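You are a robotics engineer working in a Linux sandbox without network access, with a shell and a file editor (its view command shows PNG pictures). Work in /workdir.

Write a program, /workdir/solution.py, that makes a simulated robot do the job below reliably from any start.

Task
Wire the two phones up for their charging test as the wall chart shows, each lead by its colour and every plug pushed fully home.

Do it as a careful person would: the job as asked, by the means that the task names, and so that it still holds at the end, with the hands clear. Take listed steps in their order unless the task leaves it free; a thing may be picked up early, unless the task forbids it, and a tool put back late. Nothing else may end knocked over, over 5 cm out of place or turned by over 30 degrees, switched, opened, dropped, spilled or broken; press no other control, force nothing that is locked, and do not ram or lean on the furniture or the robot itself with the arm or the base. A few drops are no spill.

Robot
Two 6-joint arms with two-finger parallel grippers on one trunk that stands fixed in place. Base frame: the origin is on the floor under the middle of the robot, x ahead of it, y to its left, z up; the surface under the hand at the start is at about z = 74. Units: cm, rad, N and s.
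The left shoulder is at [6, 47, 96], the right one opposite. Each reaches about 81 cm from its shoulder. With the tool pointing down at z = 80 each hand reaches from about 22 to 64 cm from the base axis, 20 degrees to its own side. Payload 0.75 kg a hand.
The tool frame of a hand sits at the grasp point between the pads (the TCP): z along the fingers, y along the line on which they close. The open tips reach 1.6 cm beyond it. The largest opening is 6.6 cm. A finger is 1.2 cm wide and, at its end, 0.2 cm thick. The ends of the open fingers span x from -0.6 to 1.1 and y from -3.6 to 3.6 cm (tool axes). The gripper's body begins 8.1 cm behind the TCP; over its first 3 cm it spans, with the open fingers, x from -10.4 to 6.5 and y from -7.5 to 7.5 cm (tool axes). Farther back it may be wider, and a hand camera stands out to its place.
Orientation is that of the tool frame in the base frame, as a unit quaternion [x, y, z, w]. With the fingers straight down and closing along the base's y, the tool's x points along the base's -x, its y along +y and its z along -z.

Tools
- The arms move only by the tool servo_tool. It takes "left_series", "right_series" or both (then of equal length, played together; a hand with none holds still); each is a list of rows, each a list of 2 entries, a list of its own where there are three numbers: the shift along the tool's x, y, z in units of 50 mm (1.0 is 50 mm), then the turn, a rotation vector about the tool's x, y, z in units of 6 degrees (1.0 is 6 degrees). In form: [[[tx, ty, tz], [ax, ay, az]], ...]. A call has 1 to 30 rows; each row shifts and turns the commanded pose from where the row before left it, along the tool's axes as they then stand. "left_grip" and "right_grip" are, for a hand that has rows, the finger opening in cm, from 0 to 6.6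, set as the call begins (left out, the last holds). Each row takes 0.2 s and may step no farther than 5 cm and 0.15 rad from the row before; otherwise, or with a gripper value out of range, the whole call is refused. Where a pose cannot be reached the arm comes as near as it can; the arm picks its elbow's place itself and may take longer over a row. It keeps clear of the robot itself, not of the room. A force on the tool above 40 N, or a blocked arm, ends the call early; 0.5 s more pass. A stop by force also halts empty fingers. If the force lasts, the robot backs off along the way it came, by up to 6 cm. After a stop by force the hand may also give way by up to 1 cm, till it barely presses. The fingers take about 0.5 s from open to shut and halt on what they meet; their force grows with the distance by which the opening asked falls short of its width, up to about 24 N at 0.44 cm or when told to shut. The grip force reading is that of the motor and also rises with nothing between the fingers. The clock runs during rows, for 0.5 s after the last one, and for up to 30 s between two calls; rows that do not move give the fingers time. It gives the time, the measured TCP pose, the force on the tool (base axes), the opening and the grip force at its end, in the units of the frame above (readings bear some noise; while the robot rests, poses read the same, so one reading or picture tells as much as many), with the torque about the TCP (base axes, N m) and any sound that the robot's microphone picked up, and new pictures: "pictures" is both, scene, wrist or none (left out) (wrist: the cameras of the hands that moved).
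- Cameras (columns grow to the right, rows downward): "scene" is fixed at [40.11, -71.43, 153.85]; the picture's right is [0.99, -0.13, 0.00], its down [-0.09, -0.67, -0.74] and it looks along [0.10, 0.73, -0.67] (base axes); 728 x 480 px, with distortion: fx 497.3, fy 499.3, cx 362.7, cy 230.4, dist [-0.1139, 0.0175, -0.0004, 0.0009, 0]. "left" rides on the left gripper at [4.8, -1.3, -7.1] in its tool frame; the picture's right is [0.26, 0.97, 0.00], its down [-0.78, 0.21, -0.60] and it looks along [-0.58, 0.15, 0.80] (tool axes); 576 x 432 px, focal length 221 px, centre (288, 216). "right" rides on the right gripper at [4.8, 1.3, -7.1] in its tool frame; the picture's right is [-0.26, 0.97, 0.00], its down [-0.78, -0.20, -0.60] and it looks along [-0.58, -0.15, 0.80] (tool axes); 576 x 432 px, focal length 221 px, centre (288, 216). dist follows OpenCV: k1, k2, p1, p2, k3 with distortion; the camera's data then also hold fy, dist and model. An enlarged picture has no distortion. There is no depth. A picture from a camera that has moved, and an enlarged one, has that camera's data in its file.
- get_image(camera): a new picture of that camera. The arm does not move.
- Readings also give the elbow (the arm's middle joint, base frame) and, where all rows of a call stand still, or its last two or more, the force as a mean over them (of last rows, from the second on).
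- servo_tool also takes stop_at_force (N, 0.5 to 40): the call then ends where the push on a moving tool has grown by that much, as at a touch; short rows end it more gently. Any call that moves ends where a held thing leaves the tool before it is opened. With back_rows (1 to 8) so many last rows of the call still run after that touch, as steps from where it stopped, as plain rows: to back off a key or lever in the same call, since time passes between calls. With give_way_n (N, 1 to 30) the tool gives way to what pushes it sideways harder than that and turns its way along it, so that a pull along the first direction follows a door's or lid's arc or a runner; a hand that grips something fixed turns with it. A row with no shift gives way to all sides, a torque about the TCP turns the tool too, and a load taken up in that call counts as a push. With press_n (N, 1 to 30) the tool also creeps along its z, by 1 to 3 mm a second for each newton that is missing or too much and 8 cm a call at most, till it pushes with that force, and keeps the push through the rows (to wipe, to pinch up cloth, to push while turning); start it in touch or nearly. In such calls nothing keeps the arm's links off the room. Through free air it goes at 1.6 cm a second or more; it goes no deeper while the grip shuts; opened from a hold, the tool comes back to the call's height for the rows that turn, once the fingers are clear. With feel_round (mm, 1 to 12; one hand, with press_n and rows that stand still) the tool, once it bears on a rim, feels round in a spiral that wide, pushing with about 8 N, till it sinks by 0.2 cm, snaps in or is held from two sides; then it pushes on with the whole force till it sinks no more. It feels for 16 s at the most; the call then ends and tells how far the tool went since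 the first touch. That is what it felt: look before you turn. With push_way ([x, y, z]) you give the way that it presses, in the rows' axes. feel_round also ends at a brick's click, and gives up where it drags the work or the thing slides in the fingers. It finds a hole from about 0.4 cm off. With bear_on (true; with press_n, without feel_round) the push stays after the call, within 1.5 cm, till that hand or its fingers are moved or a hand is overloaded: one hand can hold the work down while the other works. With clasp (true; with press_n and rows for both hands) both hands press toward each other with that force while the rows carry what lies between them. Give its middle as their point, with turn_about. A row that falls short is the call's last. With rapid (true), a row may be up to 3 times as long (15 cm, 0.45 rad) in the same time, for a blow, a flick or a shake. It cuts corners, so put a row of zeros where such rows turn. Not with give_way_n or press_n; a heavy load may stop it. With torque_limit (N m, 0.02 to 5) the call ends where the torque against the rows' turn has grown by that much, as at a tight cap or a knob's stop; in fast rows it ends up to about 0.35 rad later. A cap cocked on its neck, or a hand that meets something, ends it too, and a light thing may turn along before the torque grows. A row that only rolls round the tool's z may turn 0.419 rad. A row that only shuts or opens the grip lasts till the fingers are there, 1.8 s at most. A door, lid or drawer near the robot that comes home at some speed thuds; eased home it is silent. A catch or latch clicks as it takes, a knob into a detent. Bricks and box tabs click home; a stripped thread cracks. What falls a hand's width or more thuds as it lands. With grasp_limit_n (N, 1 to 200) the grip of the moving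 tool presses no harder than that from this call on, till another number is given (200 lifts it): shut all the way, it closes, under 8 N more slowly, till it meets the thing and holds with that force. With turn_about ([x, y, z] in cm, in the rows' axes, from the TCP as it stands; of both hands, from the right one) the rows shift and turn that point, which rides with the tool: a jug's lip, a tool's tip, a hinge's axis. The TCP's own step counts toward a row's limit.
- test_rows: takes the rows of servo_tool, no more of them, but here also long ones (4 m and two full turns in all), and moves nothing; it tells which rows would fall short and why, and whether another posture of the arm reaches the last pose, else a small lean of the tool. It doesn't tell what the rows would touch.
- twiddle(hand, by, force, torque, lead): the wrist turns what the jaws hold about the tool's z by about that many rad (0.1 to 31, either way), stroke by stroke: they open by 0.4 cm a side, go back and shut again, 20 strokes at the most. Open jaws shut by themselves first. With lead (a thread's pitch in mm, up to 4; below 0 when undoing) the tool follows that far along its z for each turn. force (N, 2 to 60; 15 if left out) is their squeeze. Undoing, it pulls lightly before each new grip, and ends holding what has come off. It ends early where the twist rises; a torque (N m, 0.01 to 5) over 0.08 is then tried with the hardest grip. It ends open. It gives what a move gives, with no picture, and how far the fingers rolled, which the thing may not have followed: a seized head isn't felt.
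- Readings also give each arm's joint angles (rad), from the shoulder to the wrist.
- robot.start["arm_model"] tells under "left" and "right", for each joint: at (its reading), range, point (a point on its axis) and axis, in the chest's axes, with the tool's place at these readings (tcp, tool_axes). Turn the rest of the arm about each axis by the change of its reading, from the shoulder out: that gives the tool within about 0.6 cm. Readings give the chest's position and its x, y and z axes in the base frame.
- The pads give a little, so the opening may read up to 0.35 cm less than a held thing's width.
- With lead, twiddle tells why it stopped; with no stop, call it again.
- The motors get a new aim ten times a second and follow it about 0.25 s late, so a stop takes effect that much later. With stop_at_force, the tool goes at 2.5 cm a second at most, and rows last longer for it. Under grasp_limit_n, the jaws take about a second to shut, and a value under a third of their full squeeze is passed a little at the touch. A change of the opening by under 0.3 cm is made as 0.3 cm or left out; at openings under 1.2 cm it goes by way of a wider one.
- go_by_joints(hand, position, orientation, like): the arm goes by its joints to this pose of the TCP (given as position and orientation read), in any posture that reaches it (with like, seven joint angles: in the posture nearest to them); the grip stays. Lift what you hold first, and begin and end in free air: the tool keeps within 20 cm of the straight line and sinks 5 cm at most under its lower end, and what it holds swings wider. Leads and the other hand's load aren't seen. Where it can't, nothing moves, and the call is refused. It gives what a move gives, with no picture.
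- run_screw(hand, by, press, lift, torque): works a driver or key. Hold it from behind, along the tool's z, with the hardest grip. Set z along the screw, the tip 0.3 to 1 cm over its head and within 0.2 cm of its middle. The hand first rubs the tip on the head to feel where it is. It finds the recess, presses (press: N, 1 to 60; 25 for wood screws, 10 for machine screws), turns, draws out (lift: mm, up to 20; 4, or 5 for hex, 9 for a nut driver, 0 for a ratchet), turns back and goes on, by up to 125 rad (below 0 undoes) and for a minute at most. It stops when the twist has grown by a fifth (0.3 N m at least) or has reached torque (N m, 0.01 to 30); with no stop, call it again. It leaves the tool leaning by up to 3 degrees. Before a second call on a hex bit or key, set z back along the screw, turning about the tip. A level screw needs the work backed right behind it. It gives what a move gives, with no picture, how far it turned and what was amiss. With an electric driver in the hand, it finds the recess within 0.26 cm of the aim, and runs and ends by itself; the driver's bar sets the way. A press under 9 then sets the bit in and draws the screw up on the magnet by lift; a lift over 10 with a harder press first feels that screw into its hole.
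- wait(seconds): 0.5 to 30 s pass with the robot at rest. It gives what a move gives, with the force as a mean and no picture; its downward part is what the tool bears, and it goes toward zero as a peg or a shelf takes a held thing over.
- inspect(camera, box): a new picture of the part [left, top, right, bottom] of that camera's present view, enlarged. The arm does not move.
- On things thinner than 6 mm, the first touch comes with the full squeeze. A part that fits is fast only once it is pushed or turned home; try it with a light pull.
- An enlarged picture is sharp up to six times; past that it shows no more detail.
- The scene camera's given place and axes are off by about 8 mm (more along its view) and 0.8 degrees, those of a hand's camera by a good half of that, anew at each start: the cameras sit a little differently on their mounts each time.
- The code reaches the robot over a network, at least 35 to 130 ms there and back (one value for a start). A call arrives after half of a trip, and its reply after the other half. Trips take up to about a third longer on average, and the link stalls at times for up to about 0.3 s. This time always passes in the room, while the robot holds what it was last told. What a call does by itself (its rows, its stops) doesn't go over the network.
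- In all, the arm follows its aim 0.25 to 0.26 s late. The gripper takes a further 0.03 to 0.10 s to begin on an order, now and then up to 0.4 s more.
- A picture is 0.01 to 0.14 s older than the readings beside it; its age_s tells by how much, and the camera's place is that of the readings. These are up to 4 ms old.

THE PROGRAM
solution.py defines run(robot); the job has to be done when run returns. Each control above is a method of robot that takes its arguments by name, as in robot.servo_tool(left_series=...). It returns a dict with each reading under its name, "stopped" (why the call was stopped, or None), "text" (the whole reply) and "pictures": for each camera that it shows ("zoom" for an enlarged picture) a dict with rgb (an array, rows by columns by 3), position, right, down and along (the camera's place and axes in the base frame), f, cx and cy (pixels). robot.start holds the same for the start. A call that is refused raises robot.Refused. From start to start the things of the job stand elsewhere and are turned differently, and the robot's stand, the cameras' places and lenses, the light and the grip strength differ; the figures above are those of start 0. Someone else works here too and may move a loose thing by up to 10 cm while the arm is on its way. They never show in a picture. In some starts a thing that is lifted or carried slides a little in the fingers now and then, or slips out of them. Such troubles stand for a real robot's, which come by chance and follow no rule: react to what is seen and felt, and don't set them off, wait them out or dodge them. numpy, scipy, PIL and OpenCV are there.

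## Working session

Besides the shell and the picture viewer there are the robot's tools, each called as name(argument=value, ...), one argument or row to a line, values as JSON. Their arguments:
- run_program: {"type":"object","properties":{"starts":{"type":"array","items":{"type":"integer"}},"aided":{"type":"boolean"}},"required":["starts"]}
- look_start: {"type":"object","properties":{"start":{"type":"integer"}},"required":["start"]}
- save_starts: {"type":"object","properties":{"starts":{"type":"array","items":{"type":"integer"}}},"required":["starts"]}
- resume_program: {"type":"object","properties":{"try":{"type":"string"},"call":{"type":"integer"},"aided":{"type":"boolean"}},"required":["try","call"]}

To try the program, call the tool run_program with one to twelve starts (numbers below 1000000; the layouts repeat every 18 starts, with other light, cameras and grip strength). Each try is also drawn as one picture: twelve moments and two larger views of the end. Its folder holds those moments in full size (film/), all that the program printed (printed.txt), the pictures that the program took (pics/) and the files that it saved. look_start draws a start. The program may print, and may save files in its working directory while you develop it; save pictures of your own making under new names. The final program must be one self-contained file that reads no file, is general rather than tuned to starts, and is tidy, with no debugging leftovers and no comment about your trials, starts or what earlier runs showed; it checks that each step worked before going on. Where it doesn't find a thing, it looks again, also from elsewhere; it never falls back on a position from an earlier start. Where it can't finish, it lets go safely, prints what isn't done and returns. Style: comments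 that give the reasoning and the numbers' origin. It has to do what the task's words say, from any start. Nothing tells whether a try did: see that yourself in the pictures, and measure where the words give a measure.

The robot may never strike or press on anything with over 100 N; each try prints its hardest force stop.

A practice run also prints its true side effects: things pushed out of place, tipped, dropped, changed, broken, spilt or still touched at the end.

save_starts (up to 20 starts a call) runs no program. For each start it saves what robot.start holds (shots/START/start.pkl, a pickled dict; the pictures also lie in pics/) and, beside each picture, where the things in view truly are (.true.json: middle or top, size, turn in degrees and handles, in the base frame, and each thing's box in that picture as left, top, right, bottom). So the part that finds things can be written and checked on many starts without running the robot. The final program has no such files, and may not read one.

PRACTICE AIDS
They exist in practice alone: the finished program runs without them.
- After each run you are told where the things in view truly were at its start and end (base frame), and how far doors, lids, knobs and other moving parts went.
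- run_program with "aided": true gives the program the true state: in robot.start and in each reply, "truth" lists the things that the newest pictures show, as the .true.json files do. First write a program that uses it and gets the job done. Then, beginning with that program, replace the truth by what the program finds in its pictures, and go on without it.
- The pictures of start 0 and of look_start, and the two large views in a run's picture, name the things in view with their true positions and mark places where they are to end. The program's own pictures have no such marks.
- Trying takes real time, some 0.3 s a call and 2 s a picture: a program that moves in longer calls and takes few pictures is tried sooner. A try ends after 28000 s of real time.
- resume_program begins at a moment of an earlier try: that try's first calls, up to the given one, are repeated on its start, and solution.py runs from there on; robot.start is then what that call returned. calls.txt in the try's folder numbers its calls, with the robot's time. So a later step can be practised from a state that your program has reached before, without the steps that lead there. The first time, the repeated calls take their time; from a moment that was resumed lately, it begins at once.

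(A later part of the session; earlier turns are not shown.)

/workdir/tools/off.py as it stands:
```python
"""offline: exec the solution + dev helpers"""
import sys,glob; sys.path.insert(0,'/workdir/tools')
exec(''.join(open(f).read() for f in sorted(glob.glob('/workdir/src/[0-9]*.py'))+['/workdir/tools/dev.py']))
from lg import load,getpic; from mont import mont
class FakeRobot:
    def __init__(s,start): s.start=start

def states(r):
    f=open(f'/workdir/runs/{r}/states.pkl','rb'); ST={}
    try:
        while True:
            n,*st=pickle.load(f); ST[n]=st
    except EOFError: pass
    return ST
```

run_program(
  starts=[14407],
  aided=true,
)

```text
start 14407: the program ran to its end; ended at 831 s after 540 calls; force stops 0; side effects: none; picture: runs/061_start14407/film.png
truly, at the start (base frame, cm): red lead middle [32.0, -6.8, 74.3]; red banana plug middle [43.3, -1.9, 74.5], turned -90.0 degrees; red banana plug middle [44.3, -9.8, 74.5], turned -85.0 degrees; black lead middle [30.2, 11.9, 74.3]; black banana plug middle [42.4, 14.3, 74.5], turned -98.0 degrees; black banana plug middle [41.4, 6.4, 74.5], turned -98.0 degrees; blue lead middle [25.8, -8.0, 74.3]; blue wide usb plug middle [38.1, -7.2, 74.5], turned -106.0 degrees; blue small usb plug middle [35.6, -14.7, 74.4], turned -102.0 degrees; white lead middle [30.9, -25.2, 74.2]; white wide usb plug middle [42.9, -23.6, 74.5], turned -102.0 degrees; white small usb plug middle [41.2, -31.5, 74.4], turned -102.0 degrees; bench supply middle [60.5, 14.4, 81.5], turned -92.0 degrees; charge meter middle [58.1, -4.5, 78.8], turned -87.0 degrees; phone holder middle [57.5, -29.4, 76.3], turned -92.0 degrees
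truly, at the end (base frame, cm): red lead middle [38.4, 4.7, 76.2]; red banana plug middle [49.8, 11.9, 78.0], turned -92.0 degrees; red banana plug middle [49.9, -1.9, 78.0], turned -87.0 degrees; black lead middle [38.6, 10.5, 76.0]; black banana plug middle [50.0, 17.9, 78.0], turned -92.0 degrees; black banana plug middle [49.6, 2.6, 78.0], turned -87.0 degrees; blue lead middle [39.2, -23.1, 76.0]; blue wide usb plug middle [50.2, -12.4, 78.0], turned -87.0 degrees; blue small usb plug middle [48.4, -34.6, 78.0], turned -94.0 degrees; white lead middle [38.6, -15.0, 76.1]; white wide usb plug middle [49.9, -7.8, 78.0], turned -86.0 degrees; white small usb plug middle [48.8, -23.7, 78.0], turned -92.0 degrees; phone holder middle [57.5, -29.4, 76.3], turned -92.0 degrees
```

```bash
cd /workdir; tail -75 runs/061_start14407/notes.txt | sed -e "s/'//g; s/  */ /g" | cut -c1-170 | head -60; cat tools/dev.py; ls runs/061_start14407
```

```text
391 R push 10 [ 0.36 0.02 -0. ] [-9.26 2.62 -2.19] slid 0.02
393 R tip [ 0.45 0.03 -0.02] [-0.1 2.2 -0.2] (0.97, 77)
393 R push 11.5 [ 0.45 0.03 -0.02] [-8.69 2.41 2.89] slid -0.0
395 R tip [ 0.46 0.07 -0.03] [-0.2 2.3 -0.2] (0.98, 80)
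395 R push 13 [ 0.46 0.07 -0.03] [-13.23 -0.37 1.24] slid 0.02
397 R tip [ 0.58 0.09 -0.02] [-0.6 2.2 -0.2] (0.98, 79)
397 R push 14 [ 0.58 0.09 -0.02] [-12.31 -0.02 1.06] slid -0.0
399 R tip [ 0.61 0.05 -0.01] [-0.6 2.2 -0.3] (0.98, 80)
399 R push 15 [ 0.61 0.05 -0.01] [-12.59 0.4 -0.36] slid 0.02
 [400] [heard: snap]
400 R push 16 [ 0.61 0.05 -0.01] [-10.12 4.23 -1.63] True
411 R loose blue small USB [ 42.72 -22.17 74.05] [ -1.3 1.9 -29. ] [1.0] 101 False False True
412 R loose white small USB [ 42.31 -32.66 74.4 ] [ 0.8 0.5 -49.8] [1.0] 96 False False True
412 R OPTIONS [(blue, holder, 1)]
412 R ASIDE white small USB plug into holder white phone [ 42.31 -32.66 74.41] [ 0. 0. -49.8] [ 40. -40. 74.41] [ 0. 0. -2.] 64 False
414 R plug [ 42.25 -32.88 74.51] [ 0.1 -0.9 -49.4] off [-0.07 -0.22 0.11] 1.0 95
416 R plug [ 42.24 -32.83 74.6 ] [ -0.1 -1.1 -49.4] off [-0.01 0.05 0.09] 0.98 92
416 R take [0.2 0.41 2.6 ] [0.2 0.4 2.58] [ 0.6 0.5 -0.2] [1. 0.01 1.53]
418 R plug [ 42.23 -32.87 74.61] [ -0.8 -2.2 -49.3] off [-0.01 -0.04 0.01] 0.86 77
418 R take [-0.04 -0.47 0. ] [-0.03 -0.47 -0.03] [-0.7 1.1 -0.2] [-4.54 -3.02 5.16]
429 R loose blue small USB [ 42.75 -22.17 74.06] [ -1. 1.8 -29. ] [1.0] 101 False False True
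430 R loose white small USB [ 40.22 -40.48 74.44] [ 1. 0.1 -57.9] [1.0] 92 False False True
430 R OPTIONS [(blue, holder, 0)]
430 R PLAN blue small USB plug into holder blue phone 0.57 right 76 0 0.57
432 R plug [ 42.8 -22.38 74.34] [ -2.1 -1.1 -28.8] off [ 0.05 -0.21 -0.07] 0.96 95
434 R plug [ 42.74 -22.32 74.53] [ -1.5 -2.2 -28.6] off [-0.03 0.02 0.13] 0.92 91
434 R take [0.55 0.59 2.7 ] [0.57 0.58 2.64] [ 0.9 2.2 -0.5] [1.15 0.13 1.6 ]
436 R plug [ 42.75 -22.27 74.56] [ 0.3 -1.4 -28.5] off [0.01 0.05 0.03] 0.99 92
436 R take [-0.24 -0.6 0.08] [-0.25 -0.6 0.11] [-1.2 -1. 0. ] [-6.45 -5.18 10.42]
443 R tip [-5.36 0.33 6.36] [ 0.3 0.3 -0. ] (1.0, 18)
447 R tip [-3.1 0.06 -0.11] [-0.4 0. -0.4] (1.0, 57)
449 R tip [-0.97 -0.03 0.16] [-0.1 0.4 -0.1] (1.0, 59)
451 R tip [-0.43 -0.02 0.22] [-0. -0.1 0.2] (1.0, 53)
453 R tip [0.11 0.13 0.13] [-0.3 1. 0.4] (1.0, 40)
453 R SWEEP 0 [ 0.12 -0.99] [0.11 0.13 0.13] [-5.47 -0.07 1.76]
455 R tip [ 0.2 -0.03 0.03] [-0.4 1.6 0.2] (1.0, 44)
455 R push 7 [ 0.2 -0.03 0.03] [-5.44 1.22 0.13] slid 0.04
457 R tip [ 0.38 0. -0.03] [-0.6 1.9 0.8] (1.0, 42)
457 R push 10 [ 0.38 0. -0.03] [-11.7 -2.25 0.93] slid 0.03
459 R tip [ 0.4 0.02 -0.03] [-0.4 2.1 0.6] (1.0, 44)
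459 R push 11.5 [ 0.4 0.02 -0.03] [-7.58 0.63 -0.15] slid 0.05
461 R tip [ 0.43 0.04 -0.03] [-0.4 2.2 0.9] (1.0, 44)
461 R push 13 [ 0.43 0.04 -0.03] [-10.51 0.17 1.93] slid 0.06
463 R tip [ 0.51 0.01 -0.03] [-0.5 2.1 0.8] (1.0, 46)
463 R push 14 [ 0.51 0.01 -0.03] [-10.53 0.54 -2.2 ] slid 0.09
 [464] [heard: snap]
464 R push 15 [ 0.51 0.01 -0.03] [-14.52 0.23 -0.61] True
473 R loose white small USB [ 40.3 -38.85 74.39] [ 0.3 0.2 -51.8] [1.0] 93 False False True
473 R OPTIONS [(white, holder, 0)]
473 R PLAN white small USB plug into holder white phone 0.92 right 58 0 0.92
475 R plug [ 40.15 -39.03 74.57] [ 0.1 -0.7 -51.8] off [-0.15 -0.18 0.16] 1.0 93
477 R plug [ 40.11 -39.01 74.58] [ 0.1 -0.5 -51.8] off [-0.04 0.03 0.01] 0.95 86
477 R take [ 0.05 -0.01 2.42] [ 0.05 -0.01 2.42] [ 0.1 0.1 -0. ] [-2.87 -1.83 1.88]
479 R plug [ 40.12 -39.02 74.57] [ -0.1 -0.4 -51.7] off [ 0.01 -0.01 -0.01] 0.97 83
479 R take [0.13 0.07 0.06] [0.13 0.06 0.06] [-0.1 -0.1 -0.4] [-2.31 -1.84 2.29]
484 R tip [-5.4 -0.34 6.39] [-1. 0.9 -0.9] (0.97, 67)
488 R tip [-2.96 -0.18 -0.29] [-0.8 0.1 -0.7] (0.98, 53)
490 R tip [-0.96 -0.08 0.25] [-0.1 -0. 0.4] (0.98, 48)
492 R tip [-0.6 -0.28 0.23] [0.2 0.2 0.1] (0.98, 46)
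494 R tip [0.18 0.07 0.01] [-0. 1.2 0.5] (0.97, 38)

# ---- dev only ----
import pickle, sys
np.set_printoptions(precision=2, suppress=True, linewidth=170)
class Log:
    def __init__(self,robot):
        global ROBOT; ROBOT=self
        self.r=robot; self.start=robot.start; self.Refused=robot.Refused
        self.f=open('log.pkl','wb'); self.n=0; self.truth={}
        self._put('start',{},robot.start)
    def _put(self,name,kw,rep):
        d={k:v for k,v in rep.items() if k!='pictures'}
        if rep.get('truth'): self.truth=rep['truth']
        d['pictures']={c:{a:(b if a!='rgb' else cv2.imencode('.png',b)[1]) for a,b in p.items()} for c,p in (rep.get('pictures') or {}).items()}
        for p in (rep.get('pictures') or {}).values(): p['call']=self.n
        pickle.dump((self.n,name,kw,d),self.f); self.f.flush()
    def __getattr__(self,name):
        def call(**kw):
            dump_state(self.n)
            rep=getattr(self.r,name)(**kw); self.n+=1; self._put(name,kw,rep)
            odd=[l for l in rep.get('text','').split('\n') if l and not l.startswith(('left_','right_','chest','clock','left joints','right joints')) and 'times; it has' not in l and name=='servo_tool']
            odd=[l[:110] for l in odd if not l.startswith('stops so far')]
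            if odd and LOGF: print(f'   [{self.n}]',odd,file=LOGF,flush=True)
            return rep
        return call
_vinit=View.__init__
def _vi(self,picture,*a):
    _vinit(self,picture,*a); self.call=picture.get('call',-1)
View.__init__=_vi
def draw(view,outline,where,im=None):
    im=view.rgb.astype('u1').copy() if im is None else im
    if not len(outline.points): return im
    px,nr=normals_in(view,carry(where,outline.points),outline.tangents@where[:3,:3].T)
    ok=view.inside(px)
    if not ok.any(): return im
    off,found=find_edges(view,px[ok],nr[ok],outline.weights[ok],2.5)
    for u,o,f in zip(px[ok],off,found):
        cv2.circle(im,(int(u[0]*16),int(u[1]*16)),18,(0,255,255) if f and abs(o)<1.2 else (255,0,255),-1,cv2.LINE_AA,4)
    return im
_fit=fit_outline
DRAWN={}
def fit_outline(view,outline_of,*a,**k):
    f=_fit(view,outline_of,*a,**k); f.dbg=([view],outline_of); return f
def keep(f,tag=''):
    views,outline_of=f.dbg
    for v in views:
        im=DRAWN[v.call]=draw(v,outline_of(v,f.pose),f.pose,DRAWN.get(v.call)); 
        import os; os.makedirs('dbg',exist_ok=True); cv2.imwrite(f'dbg/{v.call:04d}.jpg',im[...,::-1],[1,92])
def six(T):
    t=twist(T); return f'{t[:3]} {np.degrees(t[3:]).round(1)}'
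def resumed(robot,run):
    """dev: make a resumed robot.start look like a full start"""
    import glob
    first=pickle.load(open(glob.glob(f'/workdir/runs/{run:03d}_*')[0]+'/log.pkl','rb'))[3]
    for p in first['pictures'].values(): p['rgb']=cv2.imdecode(p['rgb'],1)
    now=dict(robot.start); robot=Log(robot); robot.start=first
    arms={h:Arm(robot,h) for h in('left','right')}
    for h,a in arms.items(): a.calibrate(first['pictures'][h]); a.read(now); a.aim=a.tool
    return robot,arms
LOGF=None; ROBOT=None
def note(arm,*a):
    global LOGF
    LOGF=LOGF or open('notes.txt','w')
    print(ROBOT.n if ROBOT else 0,arm.side[0].upper() if arm else '-',*[round(x,2) if isinstance(x,float) else x for x in a],file=LOGF,flush=True)
def finish(robot):
    robot.get_image(camera='scene')

JOB=None; STATEF=None
_jinit=Job.__init__
def _ji(self,robot):
    global JOB
    _jinit(self,robot); JOB=self
Job.__init__=_ji
def dump_state(n,path='states.pkl'):
    global STATEF
    if JOB is None: return
    STATEF=STATEF or open(path,'wb')
    pickle.dump((n,[dict({k:v for k,v in h.__dict__.items() if k not in('robot','chain','reply','twin','devices')},offsets=h.chain.offsets) for h in JOB.hands],
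        [(e.home,e.roll,e.hand and e.hand.side,e.pitch,e.moves,e.snagged) for e in JOB.ends],[(d.pose,d.sure) for d in JOB.devices]),STATEF); STATEF.flush()
def set_state(job,st):
    hs,es,ds=st
    for h,s in zip(job.hands,hs): h.__dict__.update(s); h.chain.offsets=s['offsets']
    for e,o in zip(job.ends,es): e.home,e.roll,side,e.pitch,e.moves,e.snagged=o; e.hand=side and job.hands[side=='right']
    for d,o in zip(job.devices,ds): d.pose,d.sure=o
    job.calibrated=True
def note_sightings(job,sightings):
    pickle.dump([(h.side,d.name,*r) for h,d,*r in sightings],open('sightings.pkl','wb'))
def resume_job(robot,run,call):
    import glob
    d=glob.glob(f'/workdir/runs/{run}')[0]
    first=pickle.load(open(d+'/log.pkl','rb'))[3]
    for p in first['pictures'].values(): p['rgb']=cv2.imdecode(p['rgb'],1)
    now=dict(robot.start); robot=Log(robot); robot.start=first
    job=Job(robot); f=open(d+'/states.pkl','rb')
    while True:
        n,*st=pickle.load(f)
        if n==call: break
    set_state(job,st)
    for h in job.hands: h.read(now)
    return robot,job
def tr(robot,*keys):
    return [(t['name'][:11],t['centre'],t.get('yaw'),t.get('tilt')) for t in robot.truth if any(k in t['name'] for k in keys) and 'lead' not in t['name']]
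calls.txt
dbg
film
film.png
log.pkl
notes.txt
pics
printed.txt
sightings.pkl
solution.py
states.pkl
```

```bash
cd /workdir && sed -n 1,175p src/40_arm.py; sed -n 268,302p src/50_hand.py
```

```text
# ---------------------------------------------------------------------------
# The arms.
# ---------------------------------------------------------------------------

JOINTS = [0, 1, 3, 4, 5, 6]  # the third of the seven readings belongs to no joint
STRAIGHT_ELBOW = 0.2  # its reading where the arm model reaches farthest; the joint's stop is just past that
BENT = np.array([0.8, 0.3, 1.5, 0.0, 1.4, 0.8])  # a posture with the hand pointing down before the trunk
FULL_OPEN = 6.6
STILL = [[0.0, 0.0, 0.0], [0.0, 0.0, 0.0]]
# N m per rad: force readings against the joints' lag, with the tool held fast.
STIFFNESS = np.array([77.0, 210.0, 160.0, 50.0, 95.0, 12.0])
# Friction leaves a joint 5 to 15 mrad behind its command. A run-up of three
# times that is sure to take up the lag from one side.
RUN_UP = np.array([0.02, 0.045, 0.045, 0.02, 0.025, 0.025])


def camera_pose(picture):
    axes = np.column_stack([picture["right"], picture["down"], picture["along"]])
    return pose(picture["position"], Rotation.from_matrix(axes).as_matrix())


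class Chain:
    """An arm's kinematics, from robot.start["arm_model"]."""

    def __init__(self, start, side):
        model = start["arm_model"][side]
        chest = pose(start["chest position"], np.transpose(start["chest axes"]))
        self.at = np.array(model["at"])[JOINTS]
        self.limits = np.array(model["range"])[JOINTS]
        self.points = carry(chest, model["point"])[JOINTS]
        self.axes = unit(np.array(model["axis"])[JOINTS] @ chest[:3, :3].T)
        self.tool = chest @ pose(model["tcp"], Rotation.from_matrix(np.transpose(model["tool_axes"])).as_matrix())
        self.offsets = np.zeros(6)  # how far each joint is truly turned beyond its reading

    def forward(self, angles):
        """The tool's pose at these joint readings, and how it shifts and turns (base axes) with each joint."""
        turns = Rotation.from_rotvec(self.axes * (angles + self.offsets - self.at)[:, None]).as_matrix()
        moved, points, axes = np.eye(4), [], []
        for point, axis, matrix in zip(self.points, self.axes, turns):
            points.append(carry(moved, point))
            axes.append(moved[:3, :3] @ axis)
            moved = moved @ pose(point - matrix @ point, matrix)
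        tool = moved @ self.tool
        return tool, np.vstack([np.cross(axes, tool[:3, 3] - np.array(points)).T, np.transpose(axes)])

    def slant(self, angles):
        """The tool's true pose in the frame that the robot tells for it, which knows nothing of the offsets."""
        return inverse(self.forward(angles - self.offsets)[0]) @ self.forward(angles)[0]

    def solve(self, target, angles):
        """Joint angles near `angles` that give the target with the elbow on its bent side, or None."""
        scale = np.array([1, 1, 1, 20, 20, 20.0])  # a radian counts like the hand's length
        for _ in range(40):
            tool, rates = self.forward(angles)
            miss = difference(tool, target) * scale
            if np.abs(miss).max() < 0.005:
                return angles
            rates = rates * scale[:, None]
            step = np.linalg.solve(rates.T @ rates + 0.02 * np.eye(6), rates.T @ miss)
            angles = angles + step * min(1.0, 0.3 / np.abs(step).max())
            angles[2] = max(angles[2], STRAIGHT_ELBOW + 0.02)
        return None

    def posture(self, target, near):
        """Joint angles for the target with the wrist bent as at the start, or None.

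        The same pose can be had with the forearm spun half round and the
        wrist bent the other way. Keeping to one of the two, the wrist never
        has to pass through straight, where the arm cannot follow.
        """
        angles = self.solve(target, near)
        if angles is None:
            return None
        if angles[4] < 0:
            angles = angles * (1, 1, 1, 1, -1, 1) + (0, 0, 0, np.pi, 0, np.pi)
        return self.solve(target, (angles + np.pi) % (2 * np.pi) - np.pi)

    def ease(self, angles):
        """1 well off the joints' limits, the stretched elbow and the straight wrist; 0 or less at them."""
        if angles is None:
            return 0.0
        room = np.minimum(angles - self.limits[:, 0], self.limits[:, 1] - angles).min()
        return min(1.0, (room - 0.05) / 0.25, (angles[2] - 0.3) / 0.5, (angles[4] - 0.1) / 0.3)

    def glide(self, start, end, step):
        """Poses between two postures: the TCP goes straight, and the wrist's joints turn evenly."""
        first, last = (self.forward(angles)[0][:3, 3] for angles in (start, end))
        count = int(np.ceil(max(np.linalg.norm(last - first) / step, np.abs(end - start).max() / 0.16)))
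        freedom = np.array([1, 1, 1, 0.02, 0.02, 0])
        poses = []
        for share in np.arange(1, count) / max(count, 1):
            angles = start + share * (end - start)
            for _ in range(3):
                tool, rates = self.forward(angles)
                rates = rates[:3] * freedom
                miss = first + share * (last - first) - tool[:3, 3]
                angles = angles + freedom * (rates.T @ np.linalg.solve(rates @ rates.T + np.eye(3), miss))
            poses.append(self.forward(angles)[0])
        return poses


def difference(start, end):
    """Shift and turn from one pose to another, in base axes."""
    return np.r_[end[:3, 3] - start[:3, 3], Rotation.from_matrix(end[:3, :3] @ start[:3, :3].T).as_rotvec()]


def displaced(start, six):
    return pose(start[:3, 3] + six[:3], Rotation.from_rotvec(six[3:]).as_matrix() @ start[:3, :3])


def route(start, targets, step, angle=0.14):
    """Poses on the straight ways from target to target, at most `step` cm and `angle` rad apart."""
    poses = [start]
    for target in targets:
        last, way = poses[-1], difference(poses[-1], target)
        count = int(np.ceil(max(np.linalg.norm(way[:3]) / step, np.linalg.norm(way[3:]) / angle, 1)))
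        poses += [displaced(last, way * (k + 1) / count) for k in range(count)]
    return poses[1:]


class Arm:
    """One arm with its camera.

    `tool` is the measured pose and `aim` the commanded one, both set right for
    the joints' offsets. `told` and `sent` are the same as the robot has them.
    """

    def __init__(self, robot, side):
        self.robot, self.side = robot, side
        self.chain = Chain(robot.start, side)
        self.read(robot.start)
        self.assume(self.tool)
        self.told_mount = inverse(self.told) @ camera_pose(robot.start["pictures"][side])
        self.mount = self.told_mount
        self.twin = None  # the other arm
        self.sounds = []
        self.stop = None  # why the last move that ended early did so

    def read(self, reply):
        side = self.side
        self.angles = np.array(reply[side + "_joint angles"])[JOINTS]
        self.told = pose(reply[side + "_position"], Rotation.from_quat(reply[side + "_orientation"]).as_matrix())
        self.tool = self.told @ self.chain.slant(self.angles)
        self.load = np.r_[reply.get(side + "_mean force", reply[side + "_wrist_force"]), reply[side + "_torque"]]
        self.opening = reply[side + "_grip_width"]

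    def assume(self, aim):
        """Take this pose, close to the tool's, to be the commanded one."""
        self.aim, self.sent = aim, aim @ inverse(self.chain.slant(self.angles))

    def set_offsets(self, offsets):
        self.chain.offsets = offsets
        slant = self.chain.slant(self.angles)
        self.tool, self.aim = self.told @ slant, self.sent @ slant

    def as_told(self, poses):
        """A run of true poses as they have to be commanded."""
        angles = self.angles
        for target in poses:
            solved = self.chain.solve(target, angles)
            angles = angles if solved is None else solved
            yield target @ inverse(self.chain.slant(angles))

    def play(self, poses, grip=None, rest=0):
        """Command these poses, and then `rest` rows that stand still. True if it ran to its end."""
        rows, last = [], self.sent
        for target in route(last, self.as_told(poses), 4.8, 0.148):
            step = twist(inverse(last) @ target)
            rows.append([(step[:3] / 5.0).tolist(), (np.degrees(step[3:]) / 6.0).tolist()])
            last = target
        rows += [STILL] * rest
        options = {} if grip is None else {self.side + "_grip": float(grip)}
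        for first in range(0, len(rows), 30):
            try:
                reply = self.robot.servo_tool(**{self.side + "_series": rows[first:first + 30]}, **options)
        for attempt in range(5):
            if not self.arrive(aim, way, 3.0):
                raise Setback(f"the move to the plug ended early ({self.stop})")
            plug = see(plug)
            ahead, aside, above = carry(inverse(plug) @ self.tool, FINGER_NEAR) - carry(grip, FINGER_NEAR)
            note(self, "take", np.array([ahead, aside, above]), six(inverse(plug) @ self.tool @ inverse(grip)), self.load[:3])  #dev
            # More than 8 N upward is the table, or a cord under the fingers: it is no use to aim lower.
            down = self.load[2] > 8
            if down and above > 1.5:
                raise Setback("something is in the fingers' way")
            if attempt and abs(ahead) < 0.33 and abs(aside) < 0.7 and (abs(above) < leeway or down and above < 0.55):
                break
            goal = shift(z=above + 0.15 if down else 0) @ plug @ grip
            aim = displaced(self.aim, difference(self.tool, goal))
        # The pads will centre the plug and turn it square to them.
        self.held = inverse(grip) @ untwist(twist(grip @ inverse(self.tool) @ plug) * (1, 0, 1, 0, 1, 0))
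        if self.load[2] > 9:
            # Fingers that press hard on the mat stick to it as they shut.
            self.move(self.sprung(self.aim, self.load * (1 - 6 / self.load[2])), rest=1)
        if not self.play([], grip=0, rest=5):
            self.play([], grip=0, rest=5)
        end.snagged = self.opening + PAD_GIVE > gauge[1]
        if end.snagged or self.opening + PAD_GIVE < gauge[0]:
            note(self, "opening", self.opening)  #dev
            self.let_go(end)
            raise Setback("a cord is caught in the fingers" if end.snagged else "the fingers have missed the plug")
        return plug

    def come_over(self, end, plug, grip):
        """Bring the open fingers over this grip on the plug that was seen at `plug`. Gives its pose anew, or None."""
        hover = self.hover(plug @ grip)
        self.rise()
        self.go(shift(z=8) @ hover, hover, rest=2, grip=end.shape.width + 1.8)
        return self.see_plug(end, plug)
```

```bash
cd /workdir && sed -n 175,304p src/40_arm.py; ls tools; cat tools/lib.py 2>/dev/null | head -60; cat runs/059_start14407/pics/521_zoom.json; cat runs/059_start14407/pics/505_right.json
```

```text
                reply = self.robot.servo_tool(**{self.side + "_series": rows[first:first + 30]}, **options)
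            except self.robot.Refused as refusal:
                raise Setback(f"a move was refused ({refusal})") from refusal
            self.read(reply)
            self.twin.read(reply)
            self.sounds += [text for text in reply["text"].splitlines() if text.startswith("heard")]
            if reply["stopped"] or "out of reach" in reply["text"]:
                self.stop = reply["stopped"] or "out of reach"
                # A stop makes both arms forget their aims.
                for arm in (self, self.twin) if reply["stopped"] else (self,):
                    arm.assume(arm.tool)
                return False
        self.aim, self.sent = [self.aim, *poses][-1], last
        # In free air the tool stays within 3 cm of its aim. If not, the reckoning of the aim has slipped.
        if np.linalg.norm(self.load[:3]) < 7 and np.linalg.norm(difference(self.tool, self.aim)[:3]) > 3.0:
            pulling = self.sprung(self.tool, -self.load)
            if np.linalg.norm(difference(pulling, self.aim)[:3]) > 3.0:
                note(self, "RESYNC", difference(pulling, self.aim)[:3])  #dev
                self.assume(pulling)
        return True

    def move(self, *targets, step=1.5, **options):
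        """Short straight moves, `step` cm a row."""
        return self.play(route(self.aim, targets, step), **options)

    def travel(self, *targets, step=3.5, **options):
        """Long moves through free air, in which the hand may turn a lot."""
        poses, angles = [], self.chain.solve(self.aim, self.angles)
        for target in targets:
            goal = self.chain.posture(target, self.angles if angles is None else angles)
            if angles is None or goal is None:
                poses += route((poses or [self.aim])[-1], [target], step)
            else:
                poses += self.chain.glide(angles, goal, step) + [target]
            angles = goal
        return self.play(poses, **options)

    def fold(self, target):
        """Go by the joints to this pose in free air. Under rows, a straight elbow may bend backward to its stop."""
        angles = self.chain.posture(target, BENT)
        told = target @ inverse(self.chain.slant(angles))
        try:
            reply = self.robot.go_by_joints(hand=self.side, position=told[:3, 3].tolist(),
                                            orientation=Rotation.from_matrix(told[:3, :3]).as_quat().tolist(),
                                            like=np.insert(angles, 2, 0.0).tolist())
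        except self.robot.Refused as refusal:
            raise Setback(f"a move was refused ({refusal})") from refusal
        self.read(reply)
        self.twin.read(reply)
        self.assume(self.tool if reply["stopped"] else target)

    def joints_for(self, target):
        angles = self.chain.solve(target, self.angles)
        if angles is None:
            raise Setback("the place is out of reach")
        return angles

    def arrive(self, aim, way, distance):
        """Come to `aim` along the direction `way`, from `distance` cm before it.

        Each joint comes briskly and always from the same side. Its lag is then
        the same each time, to a millimetre at the tool, and so an error that
        was seen after one arrival can be taken off the next aim. Joints that
        the way itself hardly turns get a run-up, which is over by halfway.
        """
        angles = self.joints_for(aim)
        travel = np.linalg.solve(self.chain.forward(angles)[1], np.r_[way * distance, 0, 0, 0])
        extra = np.sign(travel + 0.002) * np.maximum(RUN_UP - 0.6 * np.abs(travel), 0)
        poses = [self.chain.forward(angles - travel * left - extra * run_up)[0]
                 for left, run_up in ((1, 1), (1, 1), (0.8, 0.5), (0.6, 0.1), (0.4, 0), (0.2, 0))]
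        return self.move(*poses, aim, step=2.5, rest=3)

    def sprung(self, aim, wrench):
        """The aim at which the soft joints press with `wrench` (N, N m) more than at `aim`.

        A plain step ahead would press mostly along the arm, not along the step.
        """
        angles = self.chain.solve(aim, self.angles)
        if angles is None:
            raise Setback("the place is out of reach")
        torques = self.chain.forward(self.angles)[1].T @ (wrench * (0.01, 0.01, 0.01, 1, 1, 1))
        return self.chain.forward(angles + torques / STIFFNESS)[0]

    def wrench(self, point, force):
        """A force at a point, as force and torque about the TCP."""
        return np.r_[force, np.cross(point - self.tool[:3, 3], force) / 100.0]

    def relax(self):
        """Stop pressing, so that the hand does not spring when it comes free."""
        for _ in range(3):
            if np.linalg.norm(self.load[:3]) > 5:
                self.move(self.sprung(self.aim, self.load), rest=2)

    def view_of(self, picture):
        told = camera_pose(picture) @ inverse(self.told_mount)
        return View(picture, told @ self.chain.slant(self.angles), self.mount, self.opening)

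    def look(self):
        return self.view_of(self.robot.get_image(camera=self.side)["pictures"][self.side])

    def look_at(self, points, margin=0.0):
        """An enlarged picture that holds these points, and `margin` cm round them."""
        whole = self.robot.start["pictures"][self.side]
        view = View(whole, self.tool, self.mount, self.opening)
        points = np.reshape(points, (-1, 3))
        pixels = view.pixels(points)
        border = margin * view.f / np.linalg.norm(points - view.eye, axis=1).min()
        zoom = np.clip(np.min(view.size / (np.ptp(pixels, axis=0) + 2 * border + 1)), 1.0, 6.0)
        if zoom < 1.1:
            return self.look()
        half = np.ceil(view.size[0] / zoom / 8) * np.array([4, 3])
        middle = np.round(np.clip((pixels.min(0) + pixels.max(0)) / 2, half, view.size - half))
        box = [int(value) for value in np.r_[middle - half, middle + half]]
        return self.view_of(self.robot.inspect(camera=self.side, box=box)["pictures"]["zoom"])

    def find_mount(self, picture):
        """Find where the camera truly sits, from the fingers in its picture."""
        view = View(picture, np.eye(4), self.told_mount, self.opening)
        outline = finger_outline(self.opening)
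        # The mount is off by some millimetres: try shifts of up to 1.3 cm, then fit.
        steps = np.arange(-1.3, 1.31, 0.1)
        shifts = np.stack(np.meshgrid(steps, steps, steps[::2]), -1).reshape(-1, 1, 3)
        pixels, normals = normals_in(view, outline.points + shifts, outline.tangents)
        level = np.log(cv2.GaussianBlur(view.rgb.mean(2), (0, 0), 1.5) + 10)
        contrast = sample(level, pixels + 2.5 * normals) - sample(level, pixels - 2.5 * normals)
        best = pose(shifts[np.clip(contrast, -0.5, 0.5).sum(1).argmax(), 0])
        fit = fit_outline(view, lambda *_: outline, best, spread(0.5, 0.35), 0.25)
        self.mount = inverse(fit.pose) @ self.told_mount


__pycache__
around.py
base.py
bow1.py
build.sh
bundle.py
dev.py
dv.py
ed.py
ef.py
exp10.py
exp11.py
exp12.py
exp13.py
exp14.py
exp7.py
exp8.py
exp9.py
fin.py
final.sh
holderm.py
holderm2.py
idle.py
jumps.py
kfit.py
kin.py
lay.py
lg.py
lint.py
miss1.py
mk2.py
mk3.py
mkset.py
mont.py
off.py
order.py
ov.py
ov1.py
ov2.py
ov3.py
ov4.py
ov5.py
ov6.py
ov7.py
ov8.py
ov9.py
plugm.py
replay13.py
seat.py
seat46.py
seq.py
setb.py
sets.py
sm.sh
t_chroma.py
t_close.py
t_col.py
t_err.py
t_find.py
t_grip.py
t_held.py
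t_held2.py
t_hold.py
t_loose.py
t_lying.py
t_lying2.py
t_lying3.py
t_plan.py
t_seated.py
t_tip.py
t_top.py
top.py
tt.py
tw.py
tx.py
ways1.py
whites.py
{"position": [35.7, -22.75, 80.11], "right": [0.2432, 0.9436, 0.2244], "down": [0.018, -0.2357, 0.9716], "along": [0.9698, -0.2323, -0.0743], "f": 1137.1, "cx": 318.9, "cy": 488.6, "age_s": 0.071}{"position": [38.89, -17.14, 110.57], "right": [0.0484, 0.9978, 0.0434], "down": [0.8343, -0.0643, 0.5476], "along": [0.5492, 0.0097, -0.8356], "f": 221.1, "cx": 288.0, "cy": 216.0, "age_s": 0.069}
```

```bash
cd /workdir && cat tools/base.py; cat tools/t_held2.py | head -60; cat tools/t_seated.py | head -60; cat tools/seat46.py | head -40
```

```text
import numpy as np, pickle, cv2, sys
sys.path.insert(0,'/workdir/tools')
from scipy.spatial.transform import Rotation as Rot
from kin import Kin
np.set_printoptions(precision=3,suppress=True,linewidth=170)
def frame(pitch, yaw, roll=0.0):
    p=np.radians(pitch)
    z=np.array([np.cos(p),0,-np.sin(p)]); y=np.array([0,1.,0]); x=np.cross(y,z)
    R=np.column_stack([x,y,z])
    return Rot.from_euler('z',yaw,degrees=True).as_matrix()@Rot.from_euler('x',roll,degrees=True).as_matrix()@R

def rows_between(p0,R0,p1,R1,step=2.5,astep=0.12,n=None):
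    rv=Rot.from_matrix(R0.T@R1).as_rotvec()
    if n is None: n=int(max(1,np.ceil(np.linalg.norm(p1-p0)/step),np.ceil(np.linalg.norm(rv)/astep)))
    rows=[];R=R0
    for i in range(n):
        d=R.T@(p1-p0)/n
        rows.append([list(map(float,d/5)),list(map(float,np.degrees(rv/n)/6))])
        R=R@Rot.from_rotvec(rv/n).as_matrix()
    return rows

class Log:
    def __init__(self,robot):
        self.r=robot; self.start=robot.start; self.Refused=robot.Refused
        self.f=open('log.pkl','wb'); self.n=0
        self._put('start',{},robot.start)
    def _put(self,name,kw,rep):
        d={k:v for k,v in rep.items() if k!='pictures'}
        d['pictures']={c:{a:(b if a!='rgb' else cv2.imencode('.png',b)[1]) for a,b in p.items()} for c,p in (rep.get('pictures') or {}).items()}
        pickle.dump((self.n,name,kw,d),self.f); self.f.flush()
    def __getattr__(self,name):
        def call(**kw):
            rep=getattr(self.r,name)(**kw); self.n+=1; self._put(name,kw,rep); return rep
        return call

class Arm:
    def __init__(s,robot,h):
        s.robot=robot;s.h=h;s.K=Kin(robot.start,h); s.read(robot.start); s.cp,s.cR=s.p.copy(),s.R.copy()
    def read(s,r):
        h=s.h; s.last=r; s.p=np.array(r[h+'_position']); s.R=Rot.from_quat(r[h+'_orientation']).as_matrix(); s.q=np.array(r[h+'_joint angles'])[[0,1,3,4,5,6]]
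        s.F=np.array(r[h+'_wrist_force']); s.T=np.array(r[h+'_torque']); s.w=r[h+'_grip_width']
        if r.get('pictures') and h in r['pictures']: s.pic=r['pictures'][h]
    def go(s,p,R,grip=None,pics=None,n=None,extra=0,quiet=False,**k):
        p=np.array(p,float); rows=rows_between(s.cp,s.cR,p,R,n=n)+[[[0,0,0],[0,0,0]]]*extra
        kw={s.h+'_series':rows,**k}
        if pics: kw['pictures']=pics
        if grip is not None: kw[s.h+'_grip']=grip
        r=s.robot.servo_tool(**kw); s.read(r); s.cp,s.cR=p,R
        odd=[l for l in r['text'].split('\n') if not l.startswith(('left_','right_','chest','clock','left joints','right joints'))]
        if r['stopped'] or 'out of reach' in r['text']: s.cp,s.cR=s.p.copy(),s.R.copy()
        if not quiet: print(s.robot.n,'GO',s.h,p,'err',s.p-p,np.degrees(Rot.from_matrix(s.R@R.T).as_rotvec()).round(1),'F',s.F,'w',s.w,r['stopped'] or '',odd or '')
        return r
    def zoom(s,P,k):
        c=s.pic; d=np.array(P)-c['position']
        u=c['cx']+c['f']*d@c['right']/(d@c['along']); v=c['cy']+c['f']*d@c['down']/(d@c['along'])
        w,hh=288/k,216/k
        u=np.clip(u,w,576-w); v=np.clip(v,hh,432-hh)
        s.robot.inspect(camera=s.h,box=[int(u-w),int(v-hh),int(u+w),int(v+hh)]); print(s.robot.n,'zoom',P,k)
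exec(open('/workdir/tools/off.py').read())
SH={'banana':BANANA,'wide':WIDE,'small':SMALL}
def note(*a): pass
def keep(f): LAST[:]=[f]
LAST=[]
def mkview(it):
    p=dict(it['pic']); p['rgb']=cv2.imdecode(p['rgb'],1); return View(p,it['tool'],it['mount'],it['opening'])
def mkend(it):
    c,s,dn,lab=it['end']; d=Device(dn); d.pose=it['device']; return End(c,SH[s],d,lab)
def mkhand(v):
    h=Hand.__new__(Hand); h.tool=v.tool; h.opening=v.opening; h.look_at=lambda *a:v; return h
def err(P,T,sh):
    if T is None: return np.full(5,np.nan)
    e=carry(inverse(T)@P,(sh.tip,0,0))-(sh.tip,0,0); x=T[:3,:3].T@P[:3,0]
    return np.r_[e,np.degrees(np.arcsin(-x[2])),np.degrees(np.arcsin(x[1]))]
def replay(files,verbose=None):
    R=[]
    for f in files:
        held=None; prev=None
        for it in pickle.load(open(f,'rb')):
            if it['kind']=='lying': held=None; continue
            if it['kind']=='socket': continue
            v=mkview(it); e=mkend(it); h=mkhand(v); h.held=it['held0'] if held is None else held; ok=True
            try:
                if it['kind']=='find': h.find_held(e)
                else: ok=h.fit_held(v,e.outline_at_socket,[v.tool@h.held],0.15) if not hasattr(h,'follow') else h.follow(v,e)
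            except Setback: ok=False
            held=h.held; R.append((f[5:-4],it['n'],it['kind'],e.colour,e.shape.name[:4],ok,LAST[0].share,err(v.tool@held,it['true'],e.shape)))
    return R
def summary(R):
    for col,sh in sorted({r[3:5] for r in R}):
        for kind in('find','follow'):
            X=[r for r in R if r[3:5]==(col,sh) and r[2]==kind]; E=np.array([r[7] for r in X]); E=E[~np.isnan(E[:,0])]; m=np.median(E,0)
            print(col,sh,kind,len(X),'fail',sum(not r[5] for r in X),'share',np.percentile([r[6] for r in X],[5,50]),'med',m,'p90',np.percentile(np.abs(E-m),90,axis=0),'gross',int(np.sum(np.abs(E[:,3]-m[3])>3)))
if __name__=='__main__':
    R=replay(sorted(glob.glob('sets/03*.pkl'))); summary(R)
    bad=[r for r in R if not r[5] or abs(r[7][3])>3.5 and r[2]=='find']
    for r in bad[:25]: print(*r[:6],round(r[6],2),r[7])
exec(open('/workdir/tools/off.py').read())
import re,os
def old(view,end):
    play, fits = 5 / end.shape.tip, []
    trust = spread((0.4, 0.06, 0.06), (3, play, play))
    for out, sag, lean in [(0, 0, 0), *spots((0.1, 0.5 * end.shape.tip), (0, -2 * play), (-2 * play, 0, 2 * play))]:
        guess = end.socket() @ turn("z", lean) @ turn("y", sag) @ shift(x=-out)
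        fits.append(fit_outline(view, end.outline_at_socket, guess, trust, 0.25, any_colour=True))
        if fits[-1].share > 0.85: break
    return max(fits, key=lambda fit: fit.share)
def new(view,end):
    if end.shape.round:
        play, turns = (10, 1.5, 1.5), turned(np.eye(4), 22, 2, "x")
    else:
        play, turns = (3, 6, 6), [turn("z", lean) @ turn("y", sag) for sag in (0, -12) for lean in (0, -12, 12)]
    guesses = (end.socket() @ tilt @ shift(x=-out) for out in (0, 0.2, end.shape.tip / 2) for tilt in turns)
    return best_fit(view, end.outline_at_socket, guesses, spread((0.4, 0.06, 0.06), play), 0.25, any_colour=True)
for r in sum([sorted(glob.glob(f'/workdir/runs/{r}_start*')) for r in sys.argv[2:]],[]):
    L=load(r); ST=states(os.path.basename(r))
    devs=[Device(n) for n in("supply","meter","holder")]; ends=wall_chart(*devs)
    for l in open(r+'/notes.txt'):
        if 'SEATED' in l and sys.argv[1] in l:
            n=int(l.split()[0]); k=int(l.split()[1]=='R')
            if n not in ST: continue
            hs,es,ds=ST[n]; h=ST[n-1][0][k]
            for d,o in zip(devs,ds): d.pose=o[0]
            for e,o in zip(ends,es): e.home,e.roll=o[:2]
            end=[e for e in ends if str(e) in l][0]
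            view=View(getpic(L,n),h['tool'],h['mount'],h['opening'])
            out=[]
            for f in(old,new):
                fit=f(view,end); t=twist(inverse(end.socket())@fit.pose); out.append('%5.2f roll %3.0f sag %4.1f lean %4.1f sh %.2f'%(t[0],*np.degrees(t[3:]),fit.share))
            if abs(float(out[0][:5])-float(out[1][:5]))>0.05 or fit.share<0.8 or abs(t[3])>0.09: print(r[-11:],end.colour,n,end.device.name[:3],*out,sep=' | ')
    del L
import numpy as np
# device: (x, y, turn); plugs in the order supply-, supply+, meter-, meter+, OUT A, OUT B, white phone, blue phone
D={
5400:((60.4,25.3,-92),(58.0,5.5,-90),None,[(49.9,28.7),(49.7,22.7),(50.0,13.0),(50.0,8.5),(49.6,2.6),(49.7,-2.0),(52.3,-12.3),(52.4,-23.3)]),
5401:((62.1,24.9,-83),(59.7,4.8,-94),(62.2,-19.0,-85),[(51.2,26.6),(51.9,20.7),(52.1,12.8),(51.8,8.3),(51.2,2.5),(50.9,-2.2),(52.9,-14.4),(53.9,-25.3)]),
5402:((63.8,11.0,-77),(58.0,-9.5,-90),(61.3,-33.0,-98),[(52.8,11.5),(54.1,5.7),(50.0,-2.0),(50.0,-6.5),(49.7,-12.3),(49.7,-17.0),(53.2,-26.3),(51.7,-37.1)]),
5403:((61.8,30.6,-83),(60.5,9.2,-88),(58.5,-14.9,-86),[(50.9,32.2),(51.6,26.3),(52.2,16.4),(52.4,11.9),(52.3,6.1),(52.4,1.4),(49.3,-10.0),(50.0,-21.0)]),
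5404:((60.8,31.3,-83),(59.8,11.3,-86),(64.6,-13.2,-85),[(49.9,33.1),(50.6,27.1),(51.3,18.3),(51.6,13.8),(51.6,8.0),(52.0,3.3),None,(56.2,-19.4)]),
5405:((66.0,31.8,-72),(58.0,10.5,-90),(58.1,-13.3,-91),[(55.0,31.4),(56.9,25.7),(50.0,18.0),(50.0,13.5),(49.7,7.7),(49.7,3.0),(49.3,-7.7),(49.2,-18.7)]),
5406:((67.1,19.1,-93),(58.0,0.5,-90),(57.7,-25.0,-90),[(56.7,22.8),(56.4,16.7),(50.0,8.0),(50.0,3.5),(49.7,-2.3),(49.7,-7.0),(48.8,-19.5),(48.7,-30.5)]),
5407:((60.5,14.4,-92),(58.1,-4.5,-87),(57.5,-29.4,-92),[(50.0,17.9),(49.8,11.9),(49.6,2.6),(49.9,-1.9),(49.9,-7.8),(50.2,-12.5),(48.8,-23.7),(48.4,-34.6)]),
5408:((66.7,25.0,-82),(62.0,5.1,-85),(61.8,-19.2,-95),[(55.8,26.5),(56.7,20.5),(53.3,11.8),(53.7,7.3),(54.0,1.5),(54.4,-3.2),(53.3,-13.1),(52.5,-24.0)]),
5409:((66.7,31.6,-79),(59.2,11.1,-89),(65.4,-14.3,-94),[(55.7,32.5),(56.9,26.6),(51.1,18.4),(51.2,13.9),(51.0,8.1),(51.0,3.4),(56.9,-8.2),(56.1,-19.1)]),
5410:((65.6,9.9,-81),(60.6,-10.0,-90),(65.0,-34.0,-99),[(54.7,11.3),(55.6,5.4),(52.6,-2.5),(52.6,-7.0),(52.3,-12.9),(52.3,-17.5),(57.0,-27.3),(55.3,-38.1)]),
5411:((60.6,22.0,-70),(57.5,-0.8,-87),(61.4,-24.5,-89),[(49.6,21.1),(51.7,15.5),(49.1,6.2),(49.3,1.7),(49.4,-4.1),(49.7,-8.8),(52.4,-19.1),(52.5,-30.0)]),
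}
def table(D):
  for s,(a,b,c,P) in D.items():
    out=[]
    for dev,p in zip((a,a,b,b,b,b,c,c),P):
        if dev is None or p is None: out.append('     --      '); continue
        t=np.radians(dev[2]+90); d=np.subtract(p,dev[:2])
        out.append('%6.2f/%5.1f '%(d@(np.cos(t),np.sin(t)),d@(-np.sin(t),np.cos(t))))
    print(s,''.join(out))
if __name__=='__main__': table(D)
```

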